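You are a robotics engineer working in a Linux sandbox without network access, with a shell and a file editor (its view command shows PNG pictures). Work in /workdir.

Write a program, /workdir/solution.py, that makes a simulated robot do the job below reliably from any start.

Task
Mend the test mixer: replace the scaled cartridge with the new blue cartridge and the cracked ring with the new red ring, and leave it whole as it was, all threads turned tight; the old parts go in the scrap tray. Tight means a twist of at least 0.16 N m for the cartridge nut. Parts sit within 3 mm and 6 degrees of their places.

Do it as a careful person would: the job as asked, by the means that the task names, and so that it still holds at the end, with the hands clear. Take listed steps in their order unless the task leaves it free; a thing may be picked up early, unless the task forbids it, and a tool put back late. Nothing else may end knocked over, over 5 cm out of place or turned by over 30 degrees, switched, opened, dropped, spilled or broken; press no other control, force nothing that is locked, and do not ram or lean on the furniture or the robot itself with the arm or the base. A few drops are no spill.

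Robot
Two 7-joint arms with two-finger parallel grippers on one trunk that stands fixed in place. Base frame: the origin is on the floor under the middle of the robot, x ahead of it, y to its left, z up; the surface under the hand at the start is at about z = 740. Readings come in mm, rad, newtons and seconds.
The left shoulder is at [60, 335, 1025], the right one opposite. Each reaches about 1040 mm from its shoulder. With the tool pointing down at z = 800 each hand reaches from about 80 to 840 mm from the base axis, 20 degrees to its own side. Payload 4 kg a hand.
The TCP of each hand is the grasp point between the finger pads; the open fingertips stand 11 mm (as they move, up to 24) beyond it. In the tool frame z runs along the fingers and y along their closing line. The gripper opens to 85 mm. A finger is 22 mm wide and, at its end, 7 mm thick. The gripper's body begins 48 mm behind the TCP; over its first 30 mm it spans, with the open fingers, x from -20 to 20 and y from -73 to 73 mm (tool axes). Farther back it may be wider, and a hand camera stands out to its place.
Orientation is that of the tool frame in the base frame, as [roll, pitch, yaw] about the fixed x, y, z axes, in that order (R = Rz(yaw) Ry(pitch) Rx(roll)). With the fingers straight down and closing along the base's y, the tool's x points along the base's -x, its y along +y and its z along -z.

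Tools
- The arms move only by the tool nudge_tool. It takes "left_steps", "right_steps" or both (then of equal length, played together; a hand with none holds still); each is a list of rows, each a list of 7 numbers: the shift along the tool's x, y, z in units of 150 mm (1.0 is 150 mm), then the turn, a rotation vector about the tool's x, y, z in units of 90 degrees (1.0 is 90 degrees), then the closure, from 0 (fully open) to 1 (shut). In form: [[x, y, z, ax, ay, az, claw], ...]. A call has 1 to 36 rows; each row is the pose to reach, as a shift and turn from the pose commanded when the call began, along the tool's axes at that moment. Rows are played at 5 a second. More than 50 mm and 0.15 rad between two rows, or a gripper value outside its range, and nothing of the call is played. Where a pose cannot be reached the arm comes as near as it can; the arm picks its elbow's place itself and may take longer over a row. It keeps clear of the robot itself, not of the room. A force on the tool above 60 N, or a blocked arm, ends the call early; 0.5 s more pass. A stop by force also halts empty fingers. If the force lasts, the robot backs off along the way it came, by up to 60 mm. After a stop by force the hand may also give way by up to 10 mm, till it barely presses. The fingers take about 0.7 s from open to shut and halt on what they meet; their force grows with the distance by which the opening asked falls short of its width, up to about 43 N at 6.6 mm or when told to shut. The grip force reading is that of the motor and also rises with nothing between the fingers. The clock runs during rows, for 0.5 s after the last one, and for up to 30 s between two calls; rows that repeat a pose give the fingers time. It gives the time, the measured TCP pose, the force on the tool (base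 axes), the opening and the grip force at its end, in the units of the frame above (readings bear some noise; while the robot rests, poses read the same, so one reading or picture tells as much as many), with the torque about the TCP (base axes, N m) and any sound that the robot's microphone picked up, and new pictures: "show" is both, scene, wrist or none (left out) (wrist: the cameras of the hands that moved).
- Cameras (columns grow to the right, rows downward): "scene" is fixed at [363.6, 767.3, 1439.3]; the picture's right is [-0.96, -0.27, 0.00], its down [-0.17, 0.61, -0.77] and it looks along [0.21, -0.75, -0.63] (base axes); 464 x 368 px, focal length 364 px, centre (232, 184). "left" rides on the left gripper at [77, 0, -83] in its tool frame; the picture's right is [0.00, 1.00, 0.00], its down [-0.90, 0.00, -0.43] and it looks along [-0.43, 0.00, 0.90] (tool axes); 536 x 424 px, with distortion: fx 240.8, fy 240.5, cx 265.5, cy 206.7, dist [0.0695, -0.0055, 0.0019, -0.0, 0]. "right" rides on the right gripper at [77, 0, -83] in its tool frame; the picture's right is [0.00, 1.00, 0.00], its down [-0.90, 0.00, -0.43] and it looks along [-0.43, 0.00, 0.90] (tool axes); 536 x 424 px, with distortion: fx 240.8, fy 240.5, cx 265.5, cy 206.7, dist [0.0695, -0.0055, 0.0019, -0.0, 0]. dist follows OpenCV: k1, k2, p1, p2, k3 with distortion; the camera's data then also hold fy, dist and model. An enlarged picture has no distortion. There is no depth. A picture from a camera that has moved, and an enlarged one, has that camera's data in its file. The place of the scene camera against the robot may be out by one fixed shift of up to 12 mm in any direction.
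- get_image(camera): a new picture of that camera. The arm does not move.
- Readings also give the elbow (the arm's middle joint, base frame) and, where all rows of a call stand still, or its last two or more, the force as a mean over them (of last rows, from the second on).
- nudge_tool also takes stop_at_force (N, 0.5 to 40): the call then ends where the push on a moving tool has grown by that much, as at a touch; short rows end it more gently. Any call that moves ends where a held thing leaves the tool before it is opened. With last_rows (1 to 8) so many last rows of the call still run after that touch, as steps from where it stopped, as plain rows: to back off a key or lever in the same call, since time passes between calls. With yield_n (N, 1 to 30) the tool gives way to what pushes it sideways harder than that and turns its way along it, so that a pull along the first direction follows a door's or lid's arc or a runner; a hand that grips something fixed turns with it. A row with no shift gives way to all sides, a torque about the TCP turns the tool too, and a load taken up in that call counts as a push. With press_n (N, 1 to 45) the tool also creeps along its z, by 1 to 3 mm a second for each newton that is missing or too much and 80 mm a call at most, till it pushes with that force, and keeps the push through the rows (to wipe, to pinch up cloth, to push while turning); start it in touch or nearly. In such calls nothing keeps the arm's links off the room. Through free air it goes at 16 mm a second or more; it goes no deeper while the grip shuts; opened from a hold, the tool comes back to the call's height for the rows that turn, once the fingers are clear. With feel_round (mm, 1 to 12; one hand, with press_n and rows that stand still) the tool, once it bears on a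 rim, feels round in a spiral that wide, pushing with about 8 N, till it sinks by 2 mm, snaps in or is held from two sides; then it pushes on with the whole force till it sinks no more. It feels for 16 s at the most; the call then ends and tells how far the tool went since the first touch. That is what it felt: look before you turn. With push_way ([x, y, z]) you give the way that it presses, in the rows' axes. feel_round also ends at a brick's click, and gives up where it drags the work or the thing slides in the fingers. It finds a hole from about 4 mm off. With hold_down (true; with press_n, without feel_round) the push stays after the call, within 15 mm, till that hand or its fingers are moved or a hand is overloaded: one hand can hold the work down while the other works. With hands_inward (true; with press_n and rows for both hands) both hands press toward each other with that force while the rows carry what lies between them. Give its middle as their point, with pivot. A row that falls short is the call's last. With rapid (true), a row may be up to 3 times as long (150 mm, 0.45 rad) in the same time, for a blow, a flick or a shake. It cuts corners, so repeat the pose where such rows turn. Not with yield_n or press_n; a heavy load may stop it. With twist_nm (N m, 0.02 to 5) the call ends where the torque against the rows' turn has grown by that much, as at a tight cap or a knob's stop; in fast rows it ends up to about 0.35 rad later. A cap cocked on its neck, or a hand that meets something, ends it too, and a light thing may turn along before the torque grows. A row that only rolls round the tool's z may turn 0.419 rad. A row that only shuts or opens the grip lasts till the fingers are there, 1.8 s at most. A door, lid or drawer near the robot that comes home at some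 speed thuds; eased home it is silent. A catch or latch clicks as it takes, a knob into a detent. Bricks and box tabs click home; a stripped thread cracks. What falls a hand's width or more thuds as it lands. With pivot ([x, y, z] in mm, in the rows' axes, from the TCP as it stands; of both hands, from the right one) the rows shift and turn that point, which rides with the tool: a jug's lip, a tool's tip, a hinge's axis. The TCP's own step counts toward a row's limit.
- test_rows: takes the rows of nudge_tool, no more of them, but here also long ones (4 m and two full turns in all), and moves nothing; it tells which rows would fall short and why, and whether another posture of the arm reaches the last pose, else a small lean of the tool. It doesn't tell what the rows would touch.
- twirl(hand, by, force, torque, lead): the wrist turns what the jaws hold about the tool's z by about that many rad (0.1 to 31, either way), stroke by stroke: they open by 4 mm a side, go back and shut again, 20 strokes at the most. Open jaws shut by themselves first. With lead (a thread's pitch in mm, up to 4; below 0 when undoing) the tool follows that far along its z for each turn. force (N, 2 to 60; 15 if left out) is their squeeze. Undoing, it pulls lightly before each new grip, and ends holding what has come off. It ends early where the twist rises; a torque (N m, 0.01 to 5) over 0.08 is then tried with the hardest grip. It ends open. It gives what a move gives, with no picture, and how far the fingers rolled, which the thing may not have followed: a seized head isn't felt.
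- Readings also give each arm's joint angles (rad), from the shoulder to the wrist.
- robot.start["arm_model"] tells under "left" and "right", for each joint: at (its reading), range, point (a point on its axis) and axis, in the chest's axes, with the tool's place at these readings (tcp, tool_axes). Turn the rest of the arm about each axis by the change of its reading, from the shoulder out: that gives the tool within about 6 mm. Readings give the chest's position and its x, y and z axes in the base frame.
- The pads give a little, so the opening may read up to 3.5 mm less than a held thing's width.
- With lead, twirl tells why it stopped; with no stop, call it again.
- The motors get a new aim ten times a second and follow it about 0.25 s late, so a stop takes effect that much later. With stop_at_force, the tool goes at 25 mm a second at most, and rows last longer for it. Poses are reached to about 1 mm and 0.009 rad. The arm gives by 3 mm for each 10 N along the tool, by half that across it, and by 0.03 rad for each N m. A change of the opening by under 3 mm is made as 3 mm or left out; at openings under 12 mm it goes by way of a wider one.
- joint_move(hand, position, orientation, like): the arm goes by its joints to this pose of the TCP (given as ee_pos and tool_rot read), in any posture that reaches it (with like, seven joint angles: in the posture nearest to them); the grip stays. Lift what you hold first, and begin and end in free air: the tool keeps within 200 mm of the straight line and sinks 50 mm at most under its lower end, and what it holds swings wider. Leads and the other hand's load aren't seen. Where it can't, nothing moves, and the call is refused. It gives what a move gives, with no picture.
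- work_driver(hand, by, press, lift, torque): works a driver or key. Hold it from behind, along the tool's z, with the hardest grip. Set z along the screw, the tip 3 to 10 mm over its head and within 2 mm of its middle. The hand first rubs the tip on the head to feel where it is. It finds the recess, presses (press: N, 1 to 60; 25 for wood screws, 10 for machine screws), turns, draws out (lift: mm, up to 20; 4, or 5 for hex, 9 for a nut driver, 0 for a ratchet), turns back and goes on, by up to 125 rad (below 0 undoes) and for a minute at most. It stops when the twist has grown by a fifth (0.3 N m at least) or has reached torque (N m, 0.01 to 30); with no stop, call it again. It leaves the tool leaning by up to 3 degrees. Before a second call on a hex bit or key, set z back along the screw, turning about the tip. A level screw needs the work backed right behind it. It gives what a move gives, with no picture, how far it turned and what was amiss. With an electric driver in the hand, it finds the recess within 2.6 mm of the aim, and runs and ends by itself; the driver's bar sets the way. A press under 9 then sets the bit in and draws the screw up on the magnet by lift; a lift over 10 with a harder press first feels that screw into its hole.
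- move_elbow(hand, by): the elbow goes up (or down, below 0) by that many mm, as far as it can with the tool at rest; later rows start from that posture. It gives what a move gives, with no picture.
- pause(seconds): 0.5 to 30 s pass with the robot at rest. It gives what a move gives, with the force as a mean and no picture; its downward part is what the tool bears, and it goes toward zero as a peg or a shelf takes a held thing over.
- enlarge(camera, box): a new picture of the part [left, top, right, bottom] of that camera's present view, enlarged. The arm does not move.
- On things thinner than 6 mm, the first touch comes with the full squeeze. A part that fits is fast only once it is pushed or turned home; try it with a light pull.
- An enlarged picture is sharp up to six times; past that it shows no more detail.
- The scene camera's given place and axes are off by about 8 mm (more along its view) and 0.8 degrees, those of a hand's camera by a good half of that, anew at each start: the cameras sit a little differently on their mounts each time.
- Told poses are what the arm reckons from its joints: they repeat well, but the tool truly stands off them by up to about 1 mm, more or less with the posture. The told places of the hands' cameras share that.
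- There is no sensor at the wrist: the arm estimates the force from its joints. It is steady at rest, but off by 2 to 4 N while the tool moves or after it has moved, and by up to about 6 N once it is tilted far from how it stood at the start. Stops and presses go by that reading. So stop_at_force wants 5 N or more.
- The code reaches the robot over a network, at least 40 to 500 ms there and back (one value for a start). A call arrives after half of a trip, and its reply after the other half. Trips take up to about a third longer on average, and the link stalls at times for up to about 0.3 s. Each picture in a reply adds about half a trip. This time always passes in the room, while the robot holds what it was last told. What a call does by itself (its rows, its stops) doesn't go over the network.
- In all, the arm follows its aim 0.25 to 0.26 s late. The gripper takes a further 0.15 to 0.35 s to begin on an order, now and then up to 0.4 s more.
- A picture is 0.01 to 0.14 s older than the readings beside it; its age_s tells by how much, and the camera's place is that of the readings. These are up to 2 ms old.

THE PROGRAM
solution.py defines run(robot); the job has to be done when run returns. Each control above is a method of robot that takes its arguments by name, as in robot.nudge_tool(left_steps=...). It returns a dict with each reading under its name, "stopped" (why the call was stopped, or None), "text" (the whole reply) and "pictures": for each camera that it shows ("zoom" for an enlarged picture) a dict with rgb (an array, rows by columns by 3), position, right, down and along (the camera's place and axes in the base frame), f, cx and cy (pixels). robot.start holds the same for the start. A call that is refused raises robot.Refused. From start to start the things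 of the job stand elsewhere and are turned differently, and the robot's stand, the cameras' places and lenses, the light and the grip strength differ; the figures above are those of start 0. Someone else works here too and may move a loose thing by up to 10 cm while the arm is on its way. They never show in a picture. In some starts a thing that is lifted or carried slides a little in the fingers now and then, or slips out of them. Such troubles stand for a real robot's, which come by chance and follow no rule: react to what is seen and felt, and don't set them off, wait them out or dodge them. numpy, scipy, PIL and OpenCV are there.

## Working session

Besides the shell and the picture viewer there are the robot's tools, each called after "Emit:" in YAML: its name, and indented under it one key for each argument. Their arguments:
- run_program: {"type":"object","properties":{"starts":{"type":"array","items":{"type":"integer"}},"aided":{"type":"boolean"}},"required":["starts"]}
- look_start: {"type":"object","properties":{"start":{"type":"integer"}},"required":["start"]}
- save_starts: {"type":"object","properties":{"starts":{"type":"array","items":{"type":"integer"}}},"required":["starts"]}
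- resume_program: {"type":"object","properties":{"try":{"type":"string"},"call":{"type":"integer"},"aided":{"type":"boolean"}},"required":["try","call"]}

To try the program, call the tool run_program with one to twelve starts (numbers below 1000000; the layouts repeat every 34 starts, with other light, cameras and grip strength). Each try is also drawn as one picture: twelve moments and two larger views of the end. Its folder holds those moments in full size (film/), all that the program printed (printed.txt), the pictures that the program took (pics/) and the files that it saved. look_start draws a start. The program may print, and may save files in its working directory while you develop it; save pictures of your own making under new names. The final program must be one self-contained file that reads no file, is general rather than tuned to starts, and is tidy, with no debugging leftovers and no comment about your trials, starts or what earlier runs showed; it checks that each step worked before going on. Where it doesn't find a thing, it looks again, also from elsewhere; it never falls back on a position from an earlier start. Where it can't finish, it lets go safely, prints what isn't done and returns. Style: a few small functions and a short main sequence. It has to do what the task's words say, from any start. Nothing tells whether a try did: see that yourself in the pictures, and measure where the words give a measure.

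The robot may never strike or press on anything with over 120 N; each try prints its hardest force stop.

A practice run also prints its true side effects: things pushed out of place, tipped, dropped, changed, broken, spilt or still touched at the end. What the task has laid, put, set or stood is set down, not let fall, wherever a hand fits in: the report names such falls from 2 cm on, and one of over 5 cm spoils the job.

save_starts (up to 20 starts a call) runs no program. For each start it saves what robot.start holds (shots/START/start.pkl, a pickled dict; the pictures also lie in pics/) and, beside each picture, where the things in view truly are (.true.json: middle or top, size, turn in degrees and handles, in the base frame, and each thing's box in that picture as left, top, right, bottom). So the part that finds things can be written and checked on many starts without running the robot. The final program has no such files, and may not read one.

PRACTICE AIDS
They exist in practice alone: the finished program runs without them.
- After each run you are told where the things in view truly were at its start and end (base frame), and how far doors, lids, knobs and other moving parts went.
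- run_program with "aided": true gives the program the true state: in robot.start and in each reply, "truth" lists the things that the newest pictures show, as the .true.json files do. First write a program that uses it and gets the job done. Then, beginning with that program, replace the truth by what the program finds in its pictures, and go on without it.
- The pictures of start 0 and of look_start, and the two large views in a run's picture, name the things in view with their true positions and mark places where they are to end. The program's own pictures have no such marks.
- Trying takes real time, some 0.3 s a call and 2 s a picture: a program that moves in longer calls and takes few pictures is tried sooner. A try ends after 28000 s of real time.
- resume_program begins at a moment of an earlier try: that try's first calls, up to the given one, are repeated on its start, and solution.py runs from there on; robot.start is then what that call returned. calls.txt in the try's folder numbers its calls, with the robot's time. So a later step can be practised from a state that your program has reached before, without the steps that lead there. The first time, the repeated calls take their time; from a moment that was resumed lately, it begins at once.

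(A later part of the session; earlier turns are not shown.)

Emit:
run_program:
  starts: [0,1,3,4,6,8,9,12,13,20,22,25]
  aided: true

```text
start 0: the program ran to its end; ended at 474 s after 219 calls; force stops 0; side effects: hk nut is still touched; picture: runs/031_start0/film.png
truly, at the start (base frame, mm): blue cartridge middle [760.0, -128.0, 774.0], turned 128.0 degrees; red ring middle [521.0, -303.0, 745.0], turned -178.0 degrees; tap shroud middle [630.0, 0.0, 878.0], turned -90.0 degrees; mixer lever middle [595.0, 0.0, 916.0], turned -90.0 degrees; scrap tray top [607.0, 352.0, 744.0], turned -110.0 degrees; scrap tray middle [607.0, 352.0, 757.0], turned -110.0 degrees
truly, at the end (base frame, mm): blue cartridge middle [760.0, -128.0, 774.0], turned 128.0 degrees; red ring middle [521.0, -303.0, 745.0], turned -178.0 degrees; cartridge nut middle [188.0, -177.0, 745.0], turned -109.0 degrees; tap shroud middle [484.0, -64.0, 766.0], turned -85.0 degrees; mixer lever middle [367.0, 194.0, 752.0], turned -81.0 degrees; scaled cartridge middle [630.0, 0.0, 886.0], turned -90.0 degrees; cracked ring middle [618.0, 374.0, 749.0], turned -61.0 degrees; scrap tray top [607.0, 352.0, 744.0], turned -110.0 degrees; scrap tray middle [607.0, 352.0, 757.0], turned -110.0 degrees
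  toss shroud 3
Trouble: the shroud slipped out of the fingers.
  toss cartridge nut 0
Trouble: the cartridge nut slipped out of the fingers.
Trouble: the cartridge nut is not to be seen.
Trouble: the fingers missed the cartridge nut, or caught more.
Trouble: the fingers missed the cartridge nut, or caught more.
Not done: take the nut off; put the scaled cartridge in the tray; fit the blue cartridge; screw the nut tight; fit the red ring; fit the shroud; fit the lever; see that the old parts are in the tray

start 1: the program ran to its end; ended at 897 s after 394 calls; force stops 0; side effects: none; picture: runs/031_start1/film.png
truly, at the start (base frame, mm): blue cartridge middle [458.0, -221.0, 774.0], turned -62.0 degrees; red ring middle [630.0, -144.0, 745.0], turned -26.0 degrees; tap shroud middle [630.0, 0.0, 878.0], turned -90.0 degrees; mixer lever middle [595.0, 0.0, 916.0], turned -90.0 degrees; scrap tray top [748.0, 245.0, 744.0], turned -55.0 degrees
truly, at the end (base frame, mm): blue cartridge middle [630.0, 0.0, 886.0], turned 94.0 degrees; red ring middle [630.0, 0.0, 895.0], turned -22.0 degrees; tap shroud middle [630.0, 0.0, 878.0], turned -88.0 degrees; mixer lever middle [596.0, 0.0, 916.0], turned -91.0 degrees; scaled cartridge middle [759.0, 226.0, 777.0], turned -50.0 degrees; cracked ring middle [731.0, 266.0, 749.0], turned -1.0 degrees; scrap tray top [748.0, 245.0, 744.0], turned -55.0 degrees; scrap tray middle [748.0, 245.0, 757.0], turned -55.0 degrees
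  toss shroud 1
Trouble: the shroud slipped out of the fingers.
  toss scaled cartridge 4
Trouble: the scaled cartridge slipped out of the fingers.
  toss blue cartridge 5
Trouble: the blue cartridge slipped out of the fingers.
  toss cartridge nut 6
Trouble: the cartridge nut slipped out of the fingers.
The mixer is mended.

start 3: the program ran to its end; ended at 962 s after 419 calls; force stops 0; side effects: hk lever was dropped, not set down; hk nut was dropped, not set down; picture: runs/031_start3/film.png
truly, at the start (base frame, mm): blue cartridge middle [718.0, -371.0, 774.0], turned 1.0 degrees; red ring middle [611.0, -307.0, 745.0], turned 176.0 degrees; tap shroud middle [630.0, -150.0, 878.0], turned -90.0 degrees; mixer lever middle [595.0, -150.0, 916.0], turned -90.0 degrees; scrap tray top [633.0, 127.0, 744.0], turned -82.0 degrees
truly, at the end (base frame, mm): blue cartridge middle [630.0, -150.0, 886.0], turned 30.0 degrees; red ring middle [630.0, -150.0, 895.0], turned 174.0 degrees; tap shroud middle [630.0, -150.0, 878.0], turned -106.0 degrees; mixer lever middle [595.0, -150.0, 916.0], turned -90.0 degrees; scaled cartridge middle [627.0, 155.0, 777.0], turned -151.0 degrees; cracked ring middle [634.0, 105.0, 749.0], turned -131.0 degrees; scrap tray top [633.0, 128.0, 744.0], turned -82.0 degrees; scrap tray middle [633.0, 128.0, 757.0], turned -82.0 degrees
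  toss lever 1
Trouble: the lever slipped out of the fingers.
  toss cartridge nut 7
Trouble: the cartridge nut slipped out of the fingers.
  toss cartridge nut 3
Trouble: the cartridge nut slipped out of the fingers.
The mixer is mended.

start 4: the program ran to its end; ended at 1095 s after 507 calls; force stops 0; side effects: hk nut was dropped, not set down; hk lever was dropped, not set down; picture: runs/031_start4/film.png
truly, at the start (base frame, mm): blue cartridge middle [634.0, -394.0, 774.0], turned 104.0 degrees; red ring middle [788.0, -25.0, 745.0], turned -179.0 degrees; tap shroud middle [630.0, -50.0, 878.0], turned -90.0 degrees; mixer lever middle [596.0, -50.0, 916.0], turned -90.0 degrees; scrap tray top [755.0, 266.0, 744.0], turned -84.0 degrees
truly, at the end (base frame, mm): blue cartridge middle [630.0, -50.0, 886.0], turned 136.0 degrees; red ring middle [630.0, -49.0, 895.0], turned 90.0 degrees; tap shroud middle [630.0, -50.0, 878.0], turned -79.0 degrees; mixer lever middle [598.0, -287.0, 752.0], turned -8.0 degrees; scaled cartridge middle [755.0, 241.0, 777.0], turned 123.0 degrees; cracked ring middle [750.0, 299.0, 749.0], turned -10.0 degrees; scrap tray top [755.0, 266.0, 744.0], turned -84.0 degrees; leaflet middle [902.0, -332.0, 873.0], turned -96.0 degrees
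  toss lever 0
Trouble: the lever slipped out of the fingers.
  toss cartridge nut 5
Trouble: the cartridge nut slipped out of the fingers.
  toss scaled cartridge 10
Trouble: the scaled cartridge slipped out of the fingers.
Trouble: no hand can take the scaled cartridge where it has to go.
Trouble: the scaled cartridge slipped out of the fingers.
  toss cartridge nut 2
Trouble: the cartridge nut slipped out of the fingers.
  toss red ring 2
Trouble: the red ring slipped out of the fingers.
Trouble: the lever slipped out of the fingers.
  toss lever 7
Trouble: the lever slipped out of the fingers.
Trouble: the lever slipped out of the fingers.
Trouble: the lever slipped out of the fingers.
Not done: fit the lever; see that the old parts are in the tray

start 6: the program ran to its end; ended at 1091 s after 459 calls; force stops 0; side effects: none; picture: runs/031_start6/film.png
truly, at the start (base frame, mm): blue cartridge middle [637.0, -263.0, 774.0], turned 27.0 degrees; red ring middle [456.0, -241.0, 745.0], turned 30.0 degrees; tap shroud middle [630.0, -50.0, 878.0], turned -90.0 degrees; mixer lever middle [596.0, -50.0, 916.0], turned -90.0 degrees; scrap tray top [495.0, 234.0, 744.0], turned -117.0 degrees; scrap tray middle [495.0, 234.0, 757.0], turned -117.0 degrees
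truly, at the end (base frame, mm): blue cartridge middle [630.0, -50.0, 886.0], turned 50.0 degrees; red ring middle [630.0, -50.0, 895.0], turned 46.0 degrees; tap shroud middle [630.0, -50.0, 878.0], turned -86.0 degrees; mixer lever middle [596.0, -49.0, 916.0], turned -91.0 degrees; scaled cartridge middle [507.0, 261.0, 777.0], turned -60.0 degrees; cracked ring middle [468.0, 225.0, 749.0], turned -139.0 degrees; scrap tray top [496.0, 244.0, 744.0], turned -115.0 degrees; scrap tray middle [496.0, 244.0, 757.0], turned -115.0 degrees
  toss lever 1
Trouble: the lever slipped out of the fingers.
  toss shroud 2
Trouble: the shroud slipped out of the fingers.
  toss scaled cartridge 7
Trouble: the scaled cartridge slipped out of the fingers.
  toss blue cartridge 5
Trouble: the blue cartridge slipped out of the fingers.
  toss cartridge nut 3
Trouble: the cartridge nut slipped out of the fingers.
  toss lever 7
Trouble: the lever slipped out of the fingers.
The mixer is mended.

start 8: the program ran to its end; ended at 1041 s after 452 calls; force stops 0; side effects: none; picture: runs/031_start8/film.png
truly, at the start (base frame, mm): blue cartridge middle [644.0, -258.0, 774.0], turned 160.0 degrees; red ring middle [797.0, -68.0, 745.0], turned 139.0 degrees; tap shroud middle [680.0, -100.0, 878.0], turned -90.0 degrees; mixer lever middle [646.0, -100.0, 916.0], turned -90.0 degrees; scrap tray top [598.0, 244.0, 744.0], turned -87.0 degrees; scrap tray middle [598.0, 244.0, 757.0], turned -87.0 degrees
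truly, at the end (base frame, mm): blue cartridge middle [680.0, -99.0, 886.0], turned -137.0 degrees; red ring middle [797.0, -68.0, 745.0], turned 139.0 degrees; cartridge nut middle [637.0, -92.0, 854.0], turned 58.0 degrees; tap shroud middle [539.0, 60.0, 766.0], turned -63.0 degrees; mixer lever middle [411.0, -321.0, 752.0], turned -119.0 degrees; scaled cartridge middle [592.0, 266.0, 777.0], turned -1.0 degrees; cracked ring middle [596.0, 216.0, 749.0], turned 17.0 degrees; scrap tray top [598.0, 244.0, 744.0], turned -87.0 degrees; scrap tray middle [598.0, 244.0, 757.0], turned -87.0 degrees
  toss shroud 3
Trouble: the shroud slipped out of the fingers.
Trouble: something is in the way under the cracked ring.
Trouble: the cracked ring slipped out of the fingers.
  toss blue cartridge 2
Trouble: the blue cartridge slipped out of the fingers.
  toss cartridge nut 6
Trouble: the cartridge nut slipped out of the fingers.
Trouble: the cartridge nut can't be stood on the table.
Trouble: the cartridge nut is not to be seen.
Trouble: the cartridge nut is not to be seen.
Not done: screw the nut tight; fit the red ring; fit the shroud; fit the lever; see that the old parts are in the tray

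start 9: the program ran to its end; ended at 724 s after 350 calls; force stops 0; side effects: none; picture: runs/031_start9/film.png
truly, at the start (base frame, mm): blue cartridge middle [524.0, -323.0, 774.0], turned 109.0 degrees; red ring middle [534.0, -179.0, 745.0], turned 158.0 degrees; tap shroud middle [630.0, -50.0, 878.0], turned -90.0 degrees; mixer lever middle [596.0, -50.0, 916.0], turned -90.0 degrees; scrap tray top [520.0, 296.0, 744.0], turned -58.0 degrees
truly, at the end (base frame, mm): blue cartridge middle [630.0, -50.0, 886.0], turned 137.0 degrees; red ring middle [631.0, -50.0, 895.0], turned -158.0 degrees; tap shroud middle [630.0, -50.0, 878.0], turned -52.0 degrees; mixer lever middle [596.0, -50.0, 916.0], turned -89.0 degrees; scaled cartridge middle [532.0, 273.0, 777.0], turned 23.0 degrees; cracked ring middle [504.0, 314.0, 749.0], turned 16.0 degrees; scrap tray top [520.0, 296.0, 744.0], turned -58.0 degrees; scrap tray middle [520.0, 296.0, 757.0], turned -58.0 degrees
  toss shroud 2
Trouble: the shroud slipped out of the fingers.
  toss cartridge nut 0
Trouble: the cartridge nut slipped out of the fingers.
The mixer is mended.

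start 12: the program ran to its end; ended at 1134 s after 523 calls; force stops 0; side effects: none; picture: runs/031_start12/film.png
truly, at the start (base frame, mm): blue cartridge middle [614.0, -349.0, 774.0], turned -83.0 degrees; red ring middle [675.0, -359.0, 745.0], turned 71.0 degrees; tap shroud middle [680.0, -100.0, 878.0], turned -90.0 degrees; mixer lever middle [646.0, -100.0, 916.0], turned -90.0 degrees; scrap tray top [707.0, 200.0, 744.0], turned -120.0 degrees
truly, at the end (base frame, mm): blue cartridge middle [680.0, -99.0, 886.0], turned -50.0 degrees; red ring middle [680.0, -99.0, 895.0], turned 103.0 degrees; tap shroud middle [680.0, -100.0, 878.0], turned -114.0 degrees; mixer lever middle [614.0, -85.0, 844.0], turned -44.0 degrees; scaled cartridge middle [691.0, 181.0, 777.0], turned -31.0 degrees; cracked ring middle [714.0, 225.0, 749.0], turned -45.0 degrees; scrap tray top [707.0, 200.0, 744.0], turned -120.0 degrees; scrap tray middle [707.0, 200.0, 757.0], turned -120.0 degrees
  toss shroud 1
Trouble: the shroud slipped out of the fingers.
  toss red ring 7
Trouble: the red ring slipped out of the fingers.
  toss lever 6
Trouble: the lever slipped out of the fingers.
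Trouble: the lever is not to be seen.
Trouble: the lever is not to be seen.
Trouble: the lever is not to be seen.
Not done: fit the lever; see that the old parts are in the tray

start 13: the program ran to its end; ended at 862 s after 420 calls; force stops 0; side effects: none; picture: runs/031_start13/film.png
truly, at the start (base frame, mm): blue cartridge middle [629.0, -188.0, 774.0], turned 178.0 degrees; red ring middle [494.0, 6.0, 745.0], turned -126.0 degrees; tap shroud middle [630.0, 0.0, 878.0], turned -90.0 degrees; mixer lever middle [595.0, 0.0, 916.0], turned -90.0 degrees; scrap tray top [733.0, 261.0, 744.0], turned -94.0 degrees
truly, at the end (base frame, mm): blue cartridge middle [630.0, 0.0, 886.0], turned -168.0 degrees; red ring middle [630.0, 0.0, 895.0], turned -144.0 degrees; tap shroud middle [630.0, 0.0, 878.0], turned -91.0 degrees; mixer lever middle [595.0, 0.0, 916.0], turned -90.0 degrees; scaled cartridge middle [730.0, 286.0, 777.0], turned -41.0 degrees; cracked ring middle [725.0, 239.0, 749.0], turned -40.0 degrees; scrap tray top [733.0, 266.0, 744.0], turned -96.0 degrees; scrap tray middle [733.0, 266.0, 757.0], turned -96.0 degrees
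  toss shroud 0
Trouble: the shroud slipped out of the fingers.
  toss cracked ring 4
Trouble: the cracked ring slipped out of the fingers.
  toss cartridge nut 0
Trouble: the cartridge nut slipped out of the fingers.
  toss scaled cartridge 1
Trouble: the scaled cartridge slipped out of the fingers.
  toss cartridge nut 2
Trouble: the cartridge nut slipped out of the fingers.
  toss shroud 1
Trouble: the shroud slipped out of the fingers.
The mixer is mended.

start 20: the program ran to its end; ended at 475 s after 243 calls; force stops 0; side effects: none; picture: runs/031_start20/film.png
truly, at the start (base frame, mm): blue cartridge middle [768.0, -37.0, 774.0], turned -50.0 degrees; red ring middle [632.0, -223.0, 745.0], turned -31.0 degrees; tap shroud middle [630.0, 0.0, 878.0], turned -90.0 degrees; mixer lever middle [595.0, 0.0, 916.0], turned -90.0 degrees; scrap tray top [531.0, 217.0, 744.0], turned -98.0 degrees; scrap tray middle [531.0, 217.0, 757.0], turned -98.0 degrees
truly, at the end (base frame, mm): blue cartridge middle [749.0, -66.0, 758.0], turned 36.0 degrees; red ring middle [632.0, -223.0, 745.0], turned -31.0 degrees; cartridge nut middle [399.0, -59.0, 758.0], turned 9.0 degrees; tap shroud middle [358.0, 97.0, 766.0], turned -102.0 degrees; mixer lever middle [385.0, -182.0, 752.0], turned -86.0 degrees; scaled cartridge middle [525.0, 192.0, 777.0], turned -28.0 degrees; cracked ring middle [533.0, 242.0, 749.0], turned -46.0 degrees; scrap tray top [531.0, 217.0, 744.0], turned -98.0 degrees; leaflet middle [944.0, -208.0, 873.0], turned -100.0 degrees; scrap tray middle [531.0, 217.0, 757.0], turned -98.0 degrees
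  toss shroud 0
Trouble: the shroud slipped out of the fingers.
  toss blue cartridge 7
Trouble: the blue cartridge slipped out of the fingers.
Trouble: the fingers do not get round the blue cartridge.
Trouble: the fingers do not get round the blue cartridge.
Trouble: the fingers do not get round the blue cartridge.
Not done: fit the blue cartridge; screw the nut tight; fit the red ring; fit the shroud; fit the lever; see that the old parts are in the tray

start 22: the program ran to its end; ended at 795 s after 370 calls; force stops 0; side effects: none; picture: runs/031_start22/film.png
truly, at the start (base frame, mm): blue cartridge middle [603.0, -348.0, 774.0], turned -63.0 degrees; red ring middle [700.0, -326.0, 745.0], turned 175.0 degrees; tap shroud middle [680.0, -100.0, 878.0], turned -90.0 degrees; mixer lever middle [645.0, -100.0, 916.0], turned -90.0 degrees; scrap tray top [590.0, 233.0, 744.0], turned -54.0 degrees; scrap tray middle [590.0, 233.0, 757.0], turned -54.0 degrees
truly, at the end (base frame, mm): blue cartridge middle [680.0, -100.0, 886.0], turned -40.0 degrees; red ring middle [680.0, -100.0, 895.0], turned -158.0 degrees; tap shroud middle [680.0, -100.0, 878.0], turned -86.0 degrees; mixer lever middle [646.0, -100.0, 916.0], turned -91.0 degrees; scaled cartridge middle [606.0, 209.0, 777.0], turned -59.0 degrees; cracked ring middle [570.0, 252.0, 749.0], turned 28.0 degrees; scrap tray top [590.0, 233.0, 744.0], turned -54.0 degrees; scrap tray middle [590.0, 233.0, 757.0], turned -54.0 degrees
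  toss shroud 3
Trouble: the shroud slipped out of the fingers.
  toss cartridge nut 0
Trouble: the cartridge nut slipped out of the fingers.
  toss scaled cartridge 0
Trouble: the scaled cartridge slipped out of the fingers.
Trouble: the scrap tray does not stay in one place.
  toss lever 0
Trouble: the lever slipped out of the fingers.
The mixer is mended.

start 25: the program ran to its end; ended at 997 s after 474 calls; force stops 0; side effects: none; picture: runs/031_start25/film.png
truly, at the start (base frame, mm): blue cartridge middle [529.0, -201.0, 774.0], turned -117.0 degrees; red ring middle [617.0, -329.0, 745.0], turned -27.0 degrees; tap shroud middle [630.0, 0.0, 878.0], turned -90.0 degrees; mixer lever middle [595.0, 0.0, 916.0], turned -90.0 degrees; scrap tray top [560.0, 323.0, 744.0], turned -125.0 degrees; scrap tray middle [560.0, 323.0, 757.0], turned -125.0 degrees
truly, at the end (base frame, mm): blue cartridge middle [630.0, 0.0, 886.0], turned 56.0 degrees; red ring middle [630.0, 1.0, 895.0], turned -8.0 degrees; tap shroud middle [630.0, 0.0, 878.0], turned -99.0 degrees; mixer lever middle [596.0, -1.0, 916.0], turned -87.0 degrees; scaled cartridge middle [574.0, 343.0, 777.0], turned -62.0 degrees; cracked ring middle [545.0, 301.0, 749.0], turned -63.0 degrees; scrap tray top [560.0, 323.0, 744.0], turned -125.0 degrees; scrap tray middle [560.0, 323.0, 757.0], turned -125.0 degrees
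  toss shroud 0
Trouble: the shroud slipped out of the fingers.
  toss cartridge nut 1
Trouble: the cartridge nut slipped out of the fingers.
  toss blue cartridge 1
Trouble: the blue cartridge slipped out of the fingers.
  toss shroud 7
Trouble: the shroud slipped out of the fingers.
The mixer is mended.
```

```bash
cd /workdir; n=$(grep -n "TROUBLE" runs/031_start4/log.txt | sed -n 8p | cut -d: -f1); grep -n "TROUBLE\|TOSSED" runs/031_start4/log.txt | cut -c1-150; echo; grep -n "TROUBLE\|TOSSED" runs/031_start20/log.txt runs/031_start22/log.txt runs/031_start8/log.txt| cut -c1-170
```

```text
58:[ 58   96.3] TOSSED lever
59:[ 58   96.3] TROUBLE the lever slipped out of the fingers
189:[155  299.2] TOSSED cartridge nut
190:[155  299.2] TROUBLE the cartridge nut slipped out of the fingers
212:[169  327.4] TOSSED scaled cartridge
213:[169  327.4] TROUBLE the scaled cartridge slipped out of the fingers
261:[209  402.2] TROUBLE no hand can take the scaled cartridge where it has to go
278:[218  424.8] TROUBLE the scaled cartridge slipped out of the fingers
407:[317  618.9] TOSSED cartridge nut
408:[317  618.9] TROUBLE the cartridge nut slipped out of the fingers
520:[394  874.5] TOSSED red ring
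521:[394  874.5] TROUBLE the red ring slipped out of the fingers
609:[458  989.9] TROUBLE the lever slipped out of the fingers
636:[476 1027.1] TOSSED lever
637:[476 1027.1] TROUBLE the lever slipped out of the fingers
656:[487 1053.7] TROUBLE the lever slipped out of the fingers
680:[502 1087.7] TROUBLE the lever slipped out of the fingers

runs/031_start20/log.txt:75:[ 69  130.8] TOSSED shroud
runs/031_start20/log.txt:76:[ 69  130.8] TROUBLE the shroud slipped out of the fingers
runs/031_start20/log.txt:206:[168  339.3] TOSSED blue cartridge
runs/031_start20/log.txt:207:[168  339.3] TROUBLE the blue cartridge slipped out of the fingers
runs/031_start20/log.txt:245:[195  391.4] TROUBLE the fingers do not get round the blue cartridge
runs/031_start20/log.txt:278:[218  431.5] TROUBLE the fingers do not get round the blue cartridge
runs/031_start20/log.txt:309:[239  469.1] TROUBLE the fingers do not get round the blue cartridge
runs/031_start22/log.txt:73:[ 66  121.3] TOSSED shroud
runs/031_start22/log.txt:74:[ 66  121.3] TROUBLE the shroud slipped out of the fingers
runs/031_start22/log.txt:155:[131  260.0] TOSSED cartridge nut
runs/031_start22/log.txt:156:[131  260.0] TROUBLE the cartridge nut slipped out of the fingers
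runs/031_start22/log.txt:177:[145  285.8] TOSSED scaled cartridge
runs/031_start22/log.txt:178:[145  285.8] TROUBLE the scaled cartridge slipped out of the fingers
runs/031_start22/log.txt:242:[197  379.4] TROUBLE the scrap tray does not stay in one place
runs/031_start22/log.txt:428:[328  720.1] TOSSED lever
runs/031_start22/log.txt:429:[328  720.1] TROUBLE the lever slipped out of the fingers
runs/031_start8/log.txt:76:[ 70  141.0] TOSSED shroud
runs/031_start8/log.txt:77:[ 70  141.0] TROUBLE the shroud slipped out of the fingers
runs/031_start8/log.txt:151:[122  261.5] TROUBLE something is in the way under the cracked ring
runs/031_start8/log.txt:156:[125  267.2] TROUBLE the cracked ring slipped out of the fingers
runs/031_start8/log.txt:288:[225  488.8] TOSSED blue cartridge
runs/031_start8/log.txt:289:[225  488.8] TROUBLE the blue cartridge slipped out of the fingers
runs/031_start8/log.txt:367:[280  604.0] TOSSED cartridge nut
runs/031_start8/log.txt:368:[280  604.0] TROUBLE the cartridge nut slipped out of the fingers
runs/031_start8/log.txt:485:[368  848.6] TROUBLE the cartridge nut can't be stood on the table
runs/031_start8/log.txt:539:[414  966.5] TROUBLE the cartridge nut is not to be seen
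runs/031_start8/log.txt:575:[448 1034.3] TROUBLE the cartridge nut is not to be seen
```

```bash
cd /workdir && sed -n 585,682p runs/031_start4/log.txt | cut -c1-235 | sed 's/j \[[^]]*\]//; s/Tz [-0-9.]* //'
```

```text
[442  963.3]     nudge r 6 {'press_n': 24} p [631.9 -50.  881.3] F [-2.9 -1.9 15. ] w 55.2  
[442  963.3]       TEXT heard: snap KEY
[443  964.1]     nudge r 1  p [632.  -50.1 881.4] F [ 2.7  1.1 -6.3] w 55.2  
[443  964.1] let_go right shroud
[444  966.0]     nudge r 2  p [632.  -50.1 881.4] F [-0.1  1.5  0.3] w 70.3  
[445  967.6]     nudge r 5  p [630.7 -48.5 945.7] F [-0.1  0.7  0.2] w 70.3  
[446  968.7]     nudge r 2  p [632.  -50.6 940.3] F [-0.5 -0.2  0.7] w 70.3  
[447  968.7]   see 126 r shroud  score 0.60 (0.60 0.60) p [630.62 -49.46 852.7 ] axis [-0.  0.  1.] yaw -14.4 moved [-0.23 -0.34  2.3 ] ERR [0.62 0.54 0.7 ] true tilt/yaw [  0. -79.] 0.7s
[447  968.7] fit lever shroud
[447  968.7]   plan lever right lean -0.00 rolls 1.72 0.46 [ 449.15 -478.93  764.03] [630.66 -49.47 926.76] 0.2s
[447  968.7]   plan lever right lean -0.00 rolls 1.72 0.46 [ 449.15 -478.93  764.03] [630.66 -49.47 926.76] 0.2s
[448  971.0]     nudge r 2  p [632.  -50.4 947.6] F [-0.3  0.9 -0.4] w 85.1  
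[449  972.5]     nudge r 4  p [630.6 -50.3 972.5] F [0.1 0.9 0.3] w 85.1  
[450  972.5]   base 127 shroud score 0.61 [630.68 -49.57 852.03] ERR [0.68 0.43 0.03]
[450  972.5] take lever
[450  972.5]   plan lever right lean -0.00 rolls 1.72 0.46 [ 449.15 -478.93  764.03] [630.66 -49.47 926.76] 0.1s
[451  977.9]     nudge r 20  p [ 450.2 -479.4  943.7] F [-0.5  0.2  0. ] w 72.5  
[452  979.4]     nudge r 4  p [ 449.5 -479.4  831.8] F [-0.3  1.7  1.3] w 72.5  
[453  979.4]   see 128 r lever  score 0.72 (0.73 0.72) p [ 448.96 -479.32  738.58] axis [-0.   -0.01  1.  ] yaw 60.2 moved [-0.23 -0.55 -1.59] ERR [-0.31 -0.15 -1.42] true tilt/yaw [  0. 151.] 0.9s
[454  981.9]     nudge r 4  p [ 448.7 -480.3  791.4] F [-0.2  0.1 -0.4] w 72.5  
[455  983.0]     nudge r 2  p [ 448.8 -480.3  791.5] F [ 0.   0.1 -0.5] w 72.5  
[456  985.9]     nudge r 11 {'stop_at_force': 7.0} p [ 449.7 -479.5  763.9] F [0.5 0.4 0.8] w 72.5  
[457  987.8]     nudge r 2  p [ 449.1 -480.2  763.7] F [ 0.2  0.6 -0.3] w 51.5  
[458  989.9]     nudge r 6  p [ 449.3 -479.4  804.5] F [ 0.1 -0.4 -0.8] w 31.9  STOP stopped in row 6 (right hand): the held thing left the tool; the commanded pose is now the measured 
[458  989.9] TROUBLE the lever slipped out of the fingers
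[459  991.6]     nudge r 2  p [ 449.2 -479.4  804.5] F [-0.1 -0.3 -0.8] w 44.0  
[459  991.6] search lever
[460  992.7]     nudge r 2  p [ 448.9 -479.3  840.5] F [-1.   0.  -0.6] w 44.0  
[461  994.7]     nudge r 7  p [ 477.8 -489.1 1060.4] F [-0.1 -0.8 -0.6] w 44.0  
[462  996.4]     nudge r 2  p [ 477.6 -489.5 1060.1] F [ 0.8 -0.3 -0.2] w 84.8  
[463  996.4] pick_out right right lever
[464  996.4]   see 130 r lever  score 0.67 (0.65 0.67) p [ 486.33 -503.25  738.92] axis [-0. -0.  1.] yaw 53.4 moved [-0.21 -0.56 -1.38] ERR [ 0.1   0.3  -1.08] true tilt/yaw [  0. 143.] 0.6s
[465  996.4]   see 131 r lever  score 0.68 (0.68 0.68) p [ 486.28 -503.2   739.01] axis [-0. -0.  1.] yaw 53.9 moved [-0.23 -0.54 -1.29] ERR [ 0.05  0.35 -0.99] true tilt/yaw [  0. 143.] 0.6s
[465  996.4] fit lever shroud
[465  996.4]   plan lever right lean -0.00 rolls 2.13 0.76 [ 486.26 -503.25  763.91] [630.66 -49.47 926.76] 0.1s
[465  996.4]   plan lever right lean -0.00 rolls 2.13 0.76 [ 486.26 -503.25  763.91] [630.66 -49.47 926.76] 0.1s
[466 1006.1]     nudge r 17  p [630.6 -48.9 972.5] F [-1.   0.8 -0.7] w 84.8  
[467 1006.1]   base 132 shroud score 0.59 [630.49 -49.48 852.  ] ERR [0.49 0.52 0.  ]
[467 1006.1] take lever
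[467 1006.1]   plan lever right lean -0.00 rolls 2.13 0.76 [ 486.26 -503.25  763.91] [630.66 -49.47 926.76] 0.1s
[468 1011.5]     nudge r 20  p [ 486.2 -503.   942.2] F [ 0.5  0.6 -0.5] w 72.0  
[469 1013.0]     nudge r 4  p [ 486.4 -503.3  831. ] F [-0.4  0.7  0.1] w 72.0  
[470 1013.0]   see 133 r lever  score 0.72 (0.72 0.72) p [ 485.78 -503.44  738.58] axis [-0.   -0.01  1.  ] yaw 51.4 moved [-0.5  -0.24 -1.47] ERR [-0.45  0.12 -1.42] true tilt/yaw [  0. 143.] 0.7s
[471 1015.4]     nudge r 4  p [ 485.4 -503.8  790.9] F [-0.3 -0.6  0.3] w 72.0  
[472 1018.3]     nudge r 11 {'stop_at_force': 7.0} p [ 485.5 -503.9  763.9] F [0.5 0.5 0.5] w 72.0  
[473 1020.4]     nudge r 2  p [ 485.6 -503.9  764.4] F [-0.1  0.5 -0.4] w 51.2  
[474 1022.3]     nudge r 6  p [ 485.6 -503.   804.2] F [-0.1  0.1 -2. ] w 51.2  
[474 1022.3] bring_over right
[475 1024.0]     nudge r 5  p [ 485.7 -502.7  955.5] F [-0.6  0.1 -1.5] w 51.2  
[476 1027.1]     nudge r 12  p [ 569.9 -239.8  954.3] F [-0.1  0.1  0.3] w 59.1  
[476 1027.1]       TEXT heard: thud KEY
[476 1027.1] TOSSED lever
[476 1027.1] TROUBLE the lever slipped out of the fingers
[476 1027.1] search lever
[477 1030.6]     nudge r 14  p [ 599.1 -234.9 1060.8] F [-0.6 -0.8 -0.5] w 59.1  
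[478 1032.1]     nudge r 2  p [ 598.8 -234.9 1060.2] F [ 0.2 -0.1 -0.3] w 85.1  
[479 1032.1] pick_out right right lever
[480 1032.1]   see 135 r lever  score 0.75 (0.77 0.75 0.77 0.75) p [ 626.33 -309.09  762.61] axis [-0. -0. -1.] yaw 89.7 moved [ 1.33  0.91 -1.59] ERR [  0.29 -35.1   -1.49] true tilt/yaw [180.   0.] 1.1s
[480 1032.1] fit lever shroud
[480 1032.1] lay_aside lever
[480 1032.1]   plan lever NONE
[480 1032.1]   plan lever right lean -2.35 rolls 4.75 4.72 [ 626.27 -318.95  763.03] [ 436.39 -227.15  823.62] 0.4s
[480 1032.1] take lever
[480 1032.1]   plan lever right lean -2.35 rolls 4.75 4.72 [ 626.27 -318.95  763.03] [ 436.39 -227.15  823.62] 0.4s
[481 1043.8]     nudge r 17  p [ 626.2 -319.   846.7] F [ 0.4 -1.7  2.1] w 72.5  
[482 1044.8]     nudge r 2  p [ 626.3 -319.2  829.2] F [-0.5 -0.7  0.4] w 72.5  
[483 1044.8]   see 136 r lever  score 0.66 (0.66 0.66) p [ 626.38 -308.07  764.08] axis [-0.  0. -1.] yaw 89.7 moved [ 0.05  1.03 -0.2 ] ERR [  0.36 -34.06  -0.02] true tilt/yaw [180.   0.] 0.9s
[484 1047.5]     nudge r 4  p [ 626.3 -317.6  789.6] F [ 0.5 -1.7  2.9] w 72.5  
[485 1050.3]     nudge r 11 {'stop_at_force': 7.0} p [ 626.3 -318.   763.2] F [ 0.3 -2.   1.4] w 72.5  
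[486 1052.3]     nudge r 2  p [ 626.3 -318.   763.5] F [-0.4 -1.1  1.5] w 52.1  
[487 1053.7]     nudge r 6  p [ 626.2 -318.3  798.8] F [ 0.  -0.2  1.6] w 38.1  STOP stopped in row 5 (right hand): the held thing left the tool; the commanded pose is now the measured 
[487 1053.7] TROUBLE the lever slipped out of the fingers
[488 1055.6]     nudge r 2  p [ 626.1 -318.1  799. ] F [ 0.2 -0.5  1.5] w 50.4  
[488 1055.6] search lever
[489 1056.9]     nudge r 3  p [ 626.5 -318.   854.3] F [ 0.  -0.7  1.8] w 50.4  
[490 1062.3]     nudge r 22  p [ 648.2 -309.7 1005. ] F [ 0.6 -1.2  0.8] w 50.4  
[491 1064.7]     nudge r 9  p [ 656.  -306.4 1060. ] F [-0.7  0.5 -1.2] w 50.4  
[492 1066.2]     nudge r 2  p [ 656.6 -307.3 1060.1] F [-1.  -0.4 -0.6] w 85.1  
[493 1066.2] pick_out right right lever
[494 1066.2]   see 138 r lever  score 0.68 (0.68 0.68 0.67 0.68) p [ 624.89 -308.96  763.45] axis [ 0. -0. -1.] yaw 88.9 moved [-0.11  1.04 -0.75] ERR [ -0.09 -33.99  -0.65] true tilt/yaw [180.  -1.] 1.1s
[494 1066.2] fit lever shroud
[494 1066.2] lay_aside lever
[494 1066.2]   plan lever NONE
[494 1066.2]   plan lever right lean 2.15 rolls 1.62 1.57 [ 624.67 -320.56  760.86] [ 441.09 -367.7   826.2 ] 0.4s
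[494 1066.2] take lever
[494 1066.2]   plan lever right lean 2.15 rolls 1.62 1.57 [ 624.67 -320.56  760.86] [ 441.09 -367.7   826.2 ] 0.4s
[495 1076.2]     nudge r 11  p [ 624.1 -320.8  840.1] F [ 1.4 -0.7  1.4] w 72.5  
[496 1077.2]     nudge r 2  p [ 624.4 -320.6  827.6] F [ 0.3 -1.7  1.9] w 72.5  
[497 1077.2]   see 139 r lever  score 0.79 (0.80 0.79) p [ 624.7  -308.91  763.64] axis [-0.  0. -1.] yaw 88.7 moved [-0.19  0.05 -0.62] ERR [ -0.32 -33.89  -0.46] true tilt/yaw [180.  -1.] 0.7s
[498 1079.6]     nudge r 4  p [ 624.1 -320.5  787.8] F [ 0.6 -1.3  1.5] w 72.5  
[499 1082.4]     nudge r 11 {'stop_at_force': 7.0} p [ 624.5 -320.5  760.9] F [ 0.8 -0.8  0.5] w 72.5  
[500 1084.6]     nudge r 2  p [ 624.4 -320.4  760.9] F [ 0.  -1.1  1.7] w 52.1  
[501 1086.4]     nudge r 6  p [ 624.4 -320.9  801.2] F [ 0.7 -0.8  0.5] w 52.1  
[501 1086.4] bring_over right
[502 1087.7]     nudge r 5  p [ 624.2 -321.1  896.8] F [ 0.6 -1.3  2.1] w 31.1  STOP stopped in row 4 (right hand): the held thing left the tool; the commanded pose is now the measured 
[502 1087.7] TROUBLE the lever slipped out of the fingers
[503 1089.5]     nudge r 2  p [ 624.2 -320.9  897.2] F [ 1.  -0.8  1.8] w 42.8  
[504 1090.8]     nudge r 2  p [ 624.2 -320.9  897.2] F [ 1.  -0.9  1.7] w 56.8  
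```

```bash
cd /workdir && sed -n 206,280p runs/031_start20/log.txt | cut -c1-255 | sed 's/j \[[^]]*\]//; s/Tz [-0-9.]* //'
```

```text
[168  339.3] TOSSED blue cartridge
[168  339.3] TROUBLE the blue cartridge slipped out of the fingers
[168  339.3] search blue cartridge
[169  341.1]     nudge r 5  p [ 701.2    0.8 1060.5] F [ 0.5  0.4 -1. ] w 42.1  
[170  343.2]     nudge r 2  p [ 701.2    0.8 1060.2] F [ 0.4  0.5 -0.9] w 85.3  
[171  343.2] pick_out right right blue cartridge
[172  343.2]   see 45 r blue cartridge  score 0.69 (0.70 0.69 0.70 0.69 0.24 0.21) p [728.96 -36.23 761.49] axis [ 0.59 -0.81 -0.  ] yaw 124.4 moved [4.54 3.19 3.99] ERR [-0.01  2.36  3.36] true tilt/yaw [90. 36.] 1.0s
[173  343.2]   see 46 blue cartridge nothing 9
[173  343.2] fit blue cartridge mixer body
[173  343.2] lay_aside blue cartridge
[173  343.2]   plan blue cartridge NONE
[173  343.2]   plan blue cartridge right lean -1.57 rolls 4.48 1.60 [736.52 -53.69 777.07] [ 480.  -300.   773.7] 0.2s
[173  343.2] take blue cartridge
[173  343.2]   plan blue cartridge right lean -1.57 rolls 4.48 1.60 [736.52 -53.69 777.07] [ 480.  -300.   773.7] 0.2s
[174  354.5]     nudge r 22  p [734.2 -51.7 907.5] F [0.4 1.  0.6] w 55.1  
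[175  355.6]     nudge r 2  p [736.  -54.  901.7] F [ 0.3 -0.1  0.1] w 55.1  
[176  356.9]     nudge r 3  p [735.9 -53.6 853.6] F [ 0.3 -0.5 -0.3] w 55.1  
[177  356.9]   see 47 r blue cartridge  score 0.69 (0.70 0.69) p [728.55 -38.36 759.37] axis [ 0.59 -0.81 -0.01] yaw 118.3 moved [-0.41 -2.13 -2.12] ERR [-0.31  0.31  1.08] true tilt/yaw [90. 36.] 0.5s
[178  359.2]     nudge r 4  p [736.8 -55.6 815.5] F [ 0.4 -0.7  0.1] w 55.1  
[179  360.3]     nudge r 2  p [736.8 -55.5 815.7] F [ 0.4 -0.7  0.1] w 55.1  
[180  364.4]     nudge r 17 {'stop_at_force': 7.0} p [737.2 -55.8 782.8] F [1.4 0.9 0.6] w 55.1  STOP stopped in row 17 (right hand): the force on the tool changed by as much as was asked; the commanded
[180  364.4]   plan blue cartridge right lean -1.57 rolls 4.47 1.60 [736.21 -55.86 774.85] [ 480.  -300.   773.7] 0.2s
[181  365.9]     nudge r 3  p [735.9 -55.4 846.9] F [1.6 0.4 0.2] w 55.1  
[182  366.9]     nudge r 2  p [735.8 -55.8 851.9] F [ 1.4  0.5 -1.3] w 55.1  
[183  366.9]   see 48 r blue cartridge  score 0.69 (0.70 0.69) p [728.54 -38.51 759.09] axis [ 0.59 -0.81 -0.01] yaw 118.6 moved [-0.01 -0.15 -0.28] ERR [-0.33  0.15  0.71] true tilt/yaw [90. 36.] 0.5s
[184  369.3]     nudge r 4  p [735.8 -56.  814.3] F [-0.1  0.2  1.1] w 55.1  
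[185  373.2]     nudge r 16 {'stop_at_force': 7.0} p [735.6 -56.1 783.5] F [ 0.1 -0.1  0.5] w 55.6  STOP stopped in row 16 (right hand): the force on the tool changed by as much as was asked; the commanded
[185  373.2]   plan blue cartridge right lean -1.57 rolls 4.47 1.60 [736.22 -56.05 774.52] [ 480.  -300.   773.7] 0.2s
[186  374.7]     nudge r 3  p [734.8 -55.7 846.9] F [ 0.7  0.6 -0.1] w 55.1  
[187  375.8]     nudge r 2  p [736.1 -56.1 851.4] F [ 0.9 -0.5 -1.9] w 55.1  
[188  375.8]   see 49 r blue cartridge  score 0.70 (0.70 0.70) p [728.61 -38.43 759.12] axis [ 0.59 -0.8  -0.01] yaw 119.9 moved [0.06 0.09 0.03] ERR [-0.25  0.25  0.63] true tilt/yaw [90. 36.] 0.6s
[189  378.2]     nudge r 4  p [736.6 -56.  814.7] F [ 1.1 -0.3  0.3] w 55.1  
[190  382.3]     nudge r 17 {'stop_at_force': 7.0} p [738.1 -56.8 781.3] F [ 2.6 -0.4  0.8] w 55.1  STOP stopped in row 17 (right hand): the force on the tool changed by as much as was asked; the commanded
[190  382.3]   plan blue cartridge right lean -1.57 rolls 4.47 1.60 [736.32 -56.   774.49] [ 480.  -300.   773.7] 0.2s
[191  383.8]     nudge r 3  p [735.8 -56.1 847.5] F [ 0.7  0.  -0.6] w 55.1  
[192  384.8]     nudge r 2  p [736.7 -55.3 851.1] F [ 0.6  0.8 -1.7] w 55.1  
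[193  384.8]   see 50 r blue cartridge  score 0.70 (0.70 0.70) p [728.5  -38.03 759.2 ] axis [ 0.59 -0.8  -0.02] yaw 117.4 moved [-0.1   0.4   0.08] ERR [-0.35  0.65  0.67] true tilt/yaw [90. 36.] 0.7s
[194  387.4]     nudge r 4  p [736.2 -55.6 814.4] F [ 0.1 -1.3  1.1] w 55.1  
[195  391.4]     nudge r 16 {'stop_at_force': 7.0} p [738.5 -56.5 780.6] F [ 3.1 -0.5  1.1] w 55.1  STOP stopped in row 16 (right hand): the force on the tool changed by as much as was asked; the commanded
[195  391.4] TROUBLE the fingers do not get round the blue cartridge
[195  391.4] fit blue cartridge mixer body
[195  391.4] lay_aside blue cartridge
[195  391.4]   plan blue cartridge NONE
[195  391.4]   plan blue cartridge right lean -1.57 rolls 4.47 4.68 [736.22 -55.62 774.55] [ 480.  -300.   773.7] 0.2s
[195  391.4] take blue cartridge
[195  391.4]   plan blue cartridge right lean -1.57 rolls 4.47 4.68 [736.22 -55.62 774.55] [ 480.  -300.   773.7] 0.2s
[196  393.3]     nudge r 3  p [736.8 -55.7 848. ] F [ 0.1 -0.4 -0.6] w 55.1  
[197  394.4]     nudge r 2  p [736.3 -56.1 850.9] F [ 0.7 -1.3 -1.6] w 55.1  
[198  394.4]   see 51 r blue cartridge  score 0.70 (0.71 0.70) p [728.54 -38.11 759.17] axis [ 0.59 -0.8  -0.02] yaw 118.0 moved [ 0.04 -0.08 -0.03] ERR [-0.29  0.59  0.61] true tilt/yaw [90. 36.] 0.6s
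[199  397.0]     nudge r 4  p [736.  -55.1 814. ] F [ 1.3 -1.   0.2] w 55.1  
[200  398.1]     nudge r 2  p [736.3 -55.7 814.1] F [0.4 0.3 0.2] w 55.1  
[201  402.0]     nudge r 16 {'stop_at_force': 7.0} p [738.2 -56.5 781.4] F [ 3.3 -0.4  0.6] w 55.1  STOP stopped in row 16 (right hand): the force on the tool changed by as much as was asked; the commanded
[201  402.0]   plan blue cartridge right lean -1.57 rolls 4.47 4.68 [736.29 -55.71 774.5 ] [ 480.  -300.   773.7] 0.2s
[202  403.4]     nudge r 3  p [735.9 -55.4 847.6] F [ 0.9 -0.7 -0.3] w 55.1  
[203  404.5]     nudge r 2  p [736.8 -55.9 851.1] F [ 0.  -0.4  0. ] w 55.1  
[204  404.5]   see 52 r blue cartridge  score 0.70 (0.70 0.70) p [728.54 -38.39 758.97] axis [ 0.6  -0.8  -0.02] yaw 119.1 moved [-0.01 -0.28 -0.2 ] ERR [-0.26  0.34  0.37] true tilt/yaw [90. 36.] 0.6s
[205  406.9]     nudge r 4  p [736.4 -56.5 814.4] F [ 1.2 -1.1  0.4] w 55.1  
[206  408.0]     nudge r 2  p [736.5 -56.2 813.8] F [ 0.4  0.  -0.3] w 55.1  
[207  411.8]     nudge r 16 {'stop_at_force': 7.0} p [737.4 -56.5 782.5] F [1.8 0.6 1.1] w 55.1  STOP stopped in row 15 (right hand): the force on the tool changed by as much as was asked; the commanded
[207  411.8]   plan blue cartridge right lean -1.57 rolls 4.47 4.68 [736.31 -55.99 774.28] [ 480.  -300.   773.7] 0.2s
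[208  413.2]     nudge r 3  p [736.  -56.  847.1] F [ 0.7 -0.5 -1.8] w 55.1  
[209  414.3]     nudge r 2  p [736.  -56.6 851.8] F [ 1.5 -0.3 -1.5] w 55.1  
[210  414.3]   see 53 r blue cartridge  score 0.70 (0.70 0.70) p [728.65 -38.19 759.13] axis [ 0.59 -0.8  -0.02] yaw 117.8 moved [0.11 0.2  0.16] ERR [-0.16  0.52  0.49] true tilt/yaw [90. 36.] 0.6s
[211  416.7]     nudge r 4  p [735.5 -56.  814.1] F [-0.1 -0.3  0.2] w 55.1  
[212  417.8]     nudge r 2  p [736.4 -55.8 814.7] F [0.  0.2 0.1] w 55.1  
[213  422.2]     nudge r 17 {'stop_at_force': 7.0} p [739.3 -56.8 778.1] F [ 4.4 -0.3 -0.2] w 55.1  STOP stopped in row 17 (right hand): the force on the tool changed by as much as was asked; the commanded
[213  422.2]   plan blue cartridge right lean -1.57 rolls 4.47 4.68 [736.42 -55.81 774.42] [ 480.  -300.   773.7] 0.2s
[214  423.7]     nudge r 3  p [735.9 -55.3 848.3] F [ 0.6  0.  -0.4] w 55.1  
[215  424.8]     nudge r 2  p [737.1 -56.1 850.6] F [0.9 0.6 0. ] w 55.1  
[216  424.8]   see 54 r blue cartridge  score 0.70 (0.71 0.70) p [728.42 -38.11 759.25] axis [ 0.59 -0.8  -0.02] yaw 116.6 moved [-0.23  0.08  0.12] ERR [-0.4   0.59  0.62] true tilt/yaw [90. 36.] 0.7s
[217  427.2]     nudge r 4  p [736.6 -56.1 814.8] F [1.1 0.5 0.7] w 55.1  
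[218  431.5]     nudge r 17 {'stop_at_force': 7.0} p [739.  -56.5 777.2] F [ 3.8 -0.4 -0.1] w 55.1  STOP stopped in row 17 (right hand): the force on the tool changed by as much as was asked; the commanded
[218  431.5] TROUBLE the fingers do not get round the blue cartridge
[218  431.5] fit blue cartridge mixer body
[218  431.5] lay_aside blue cartridge
```

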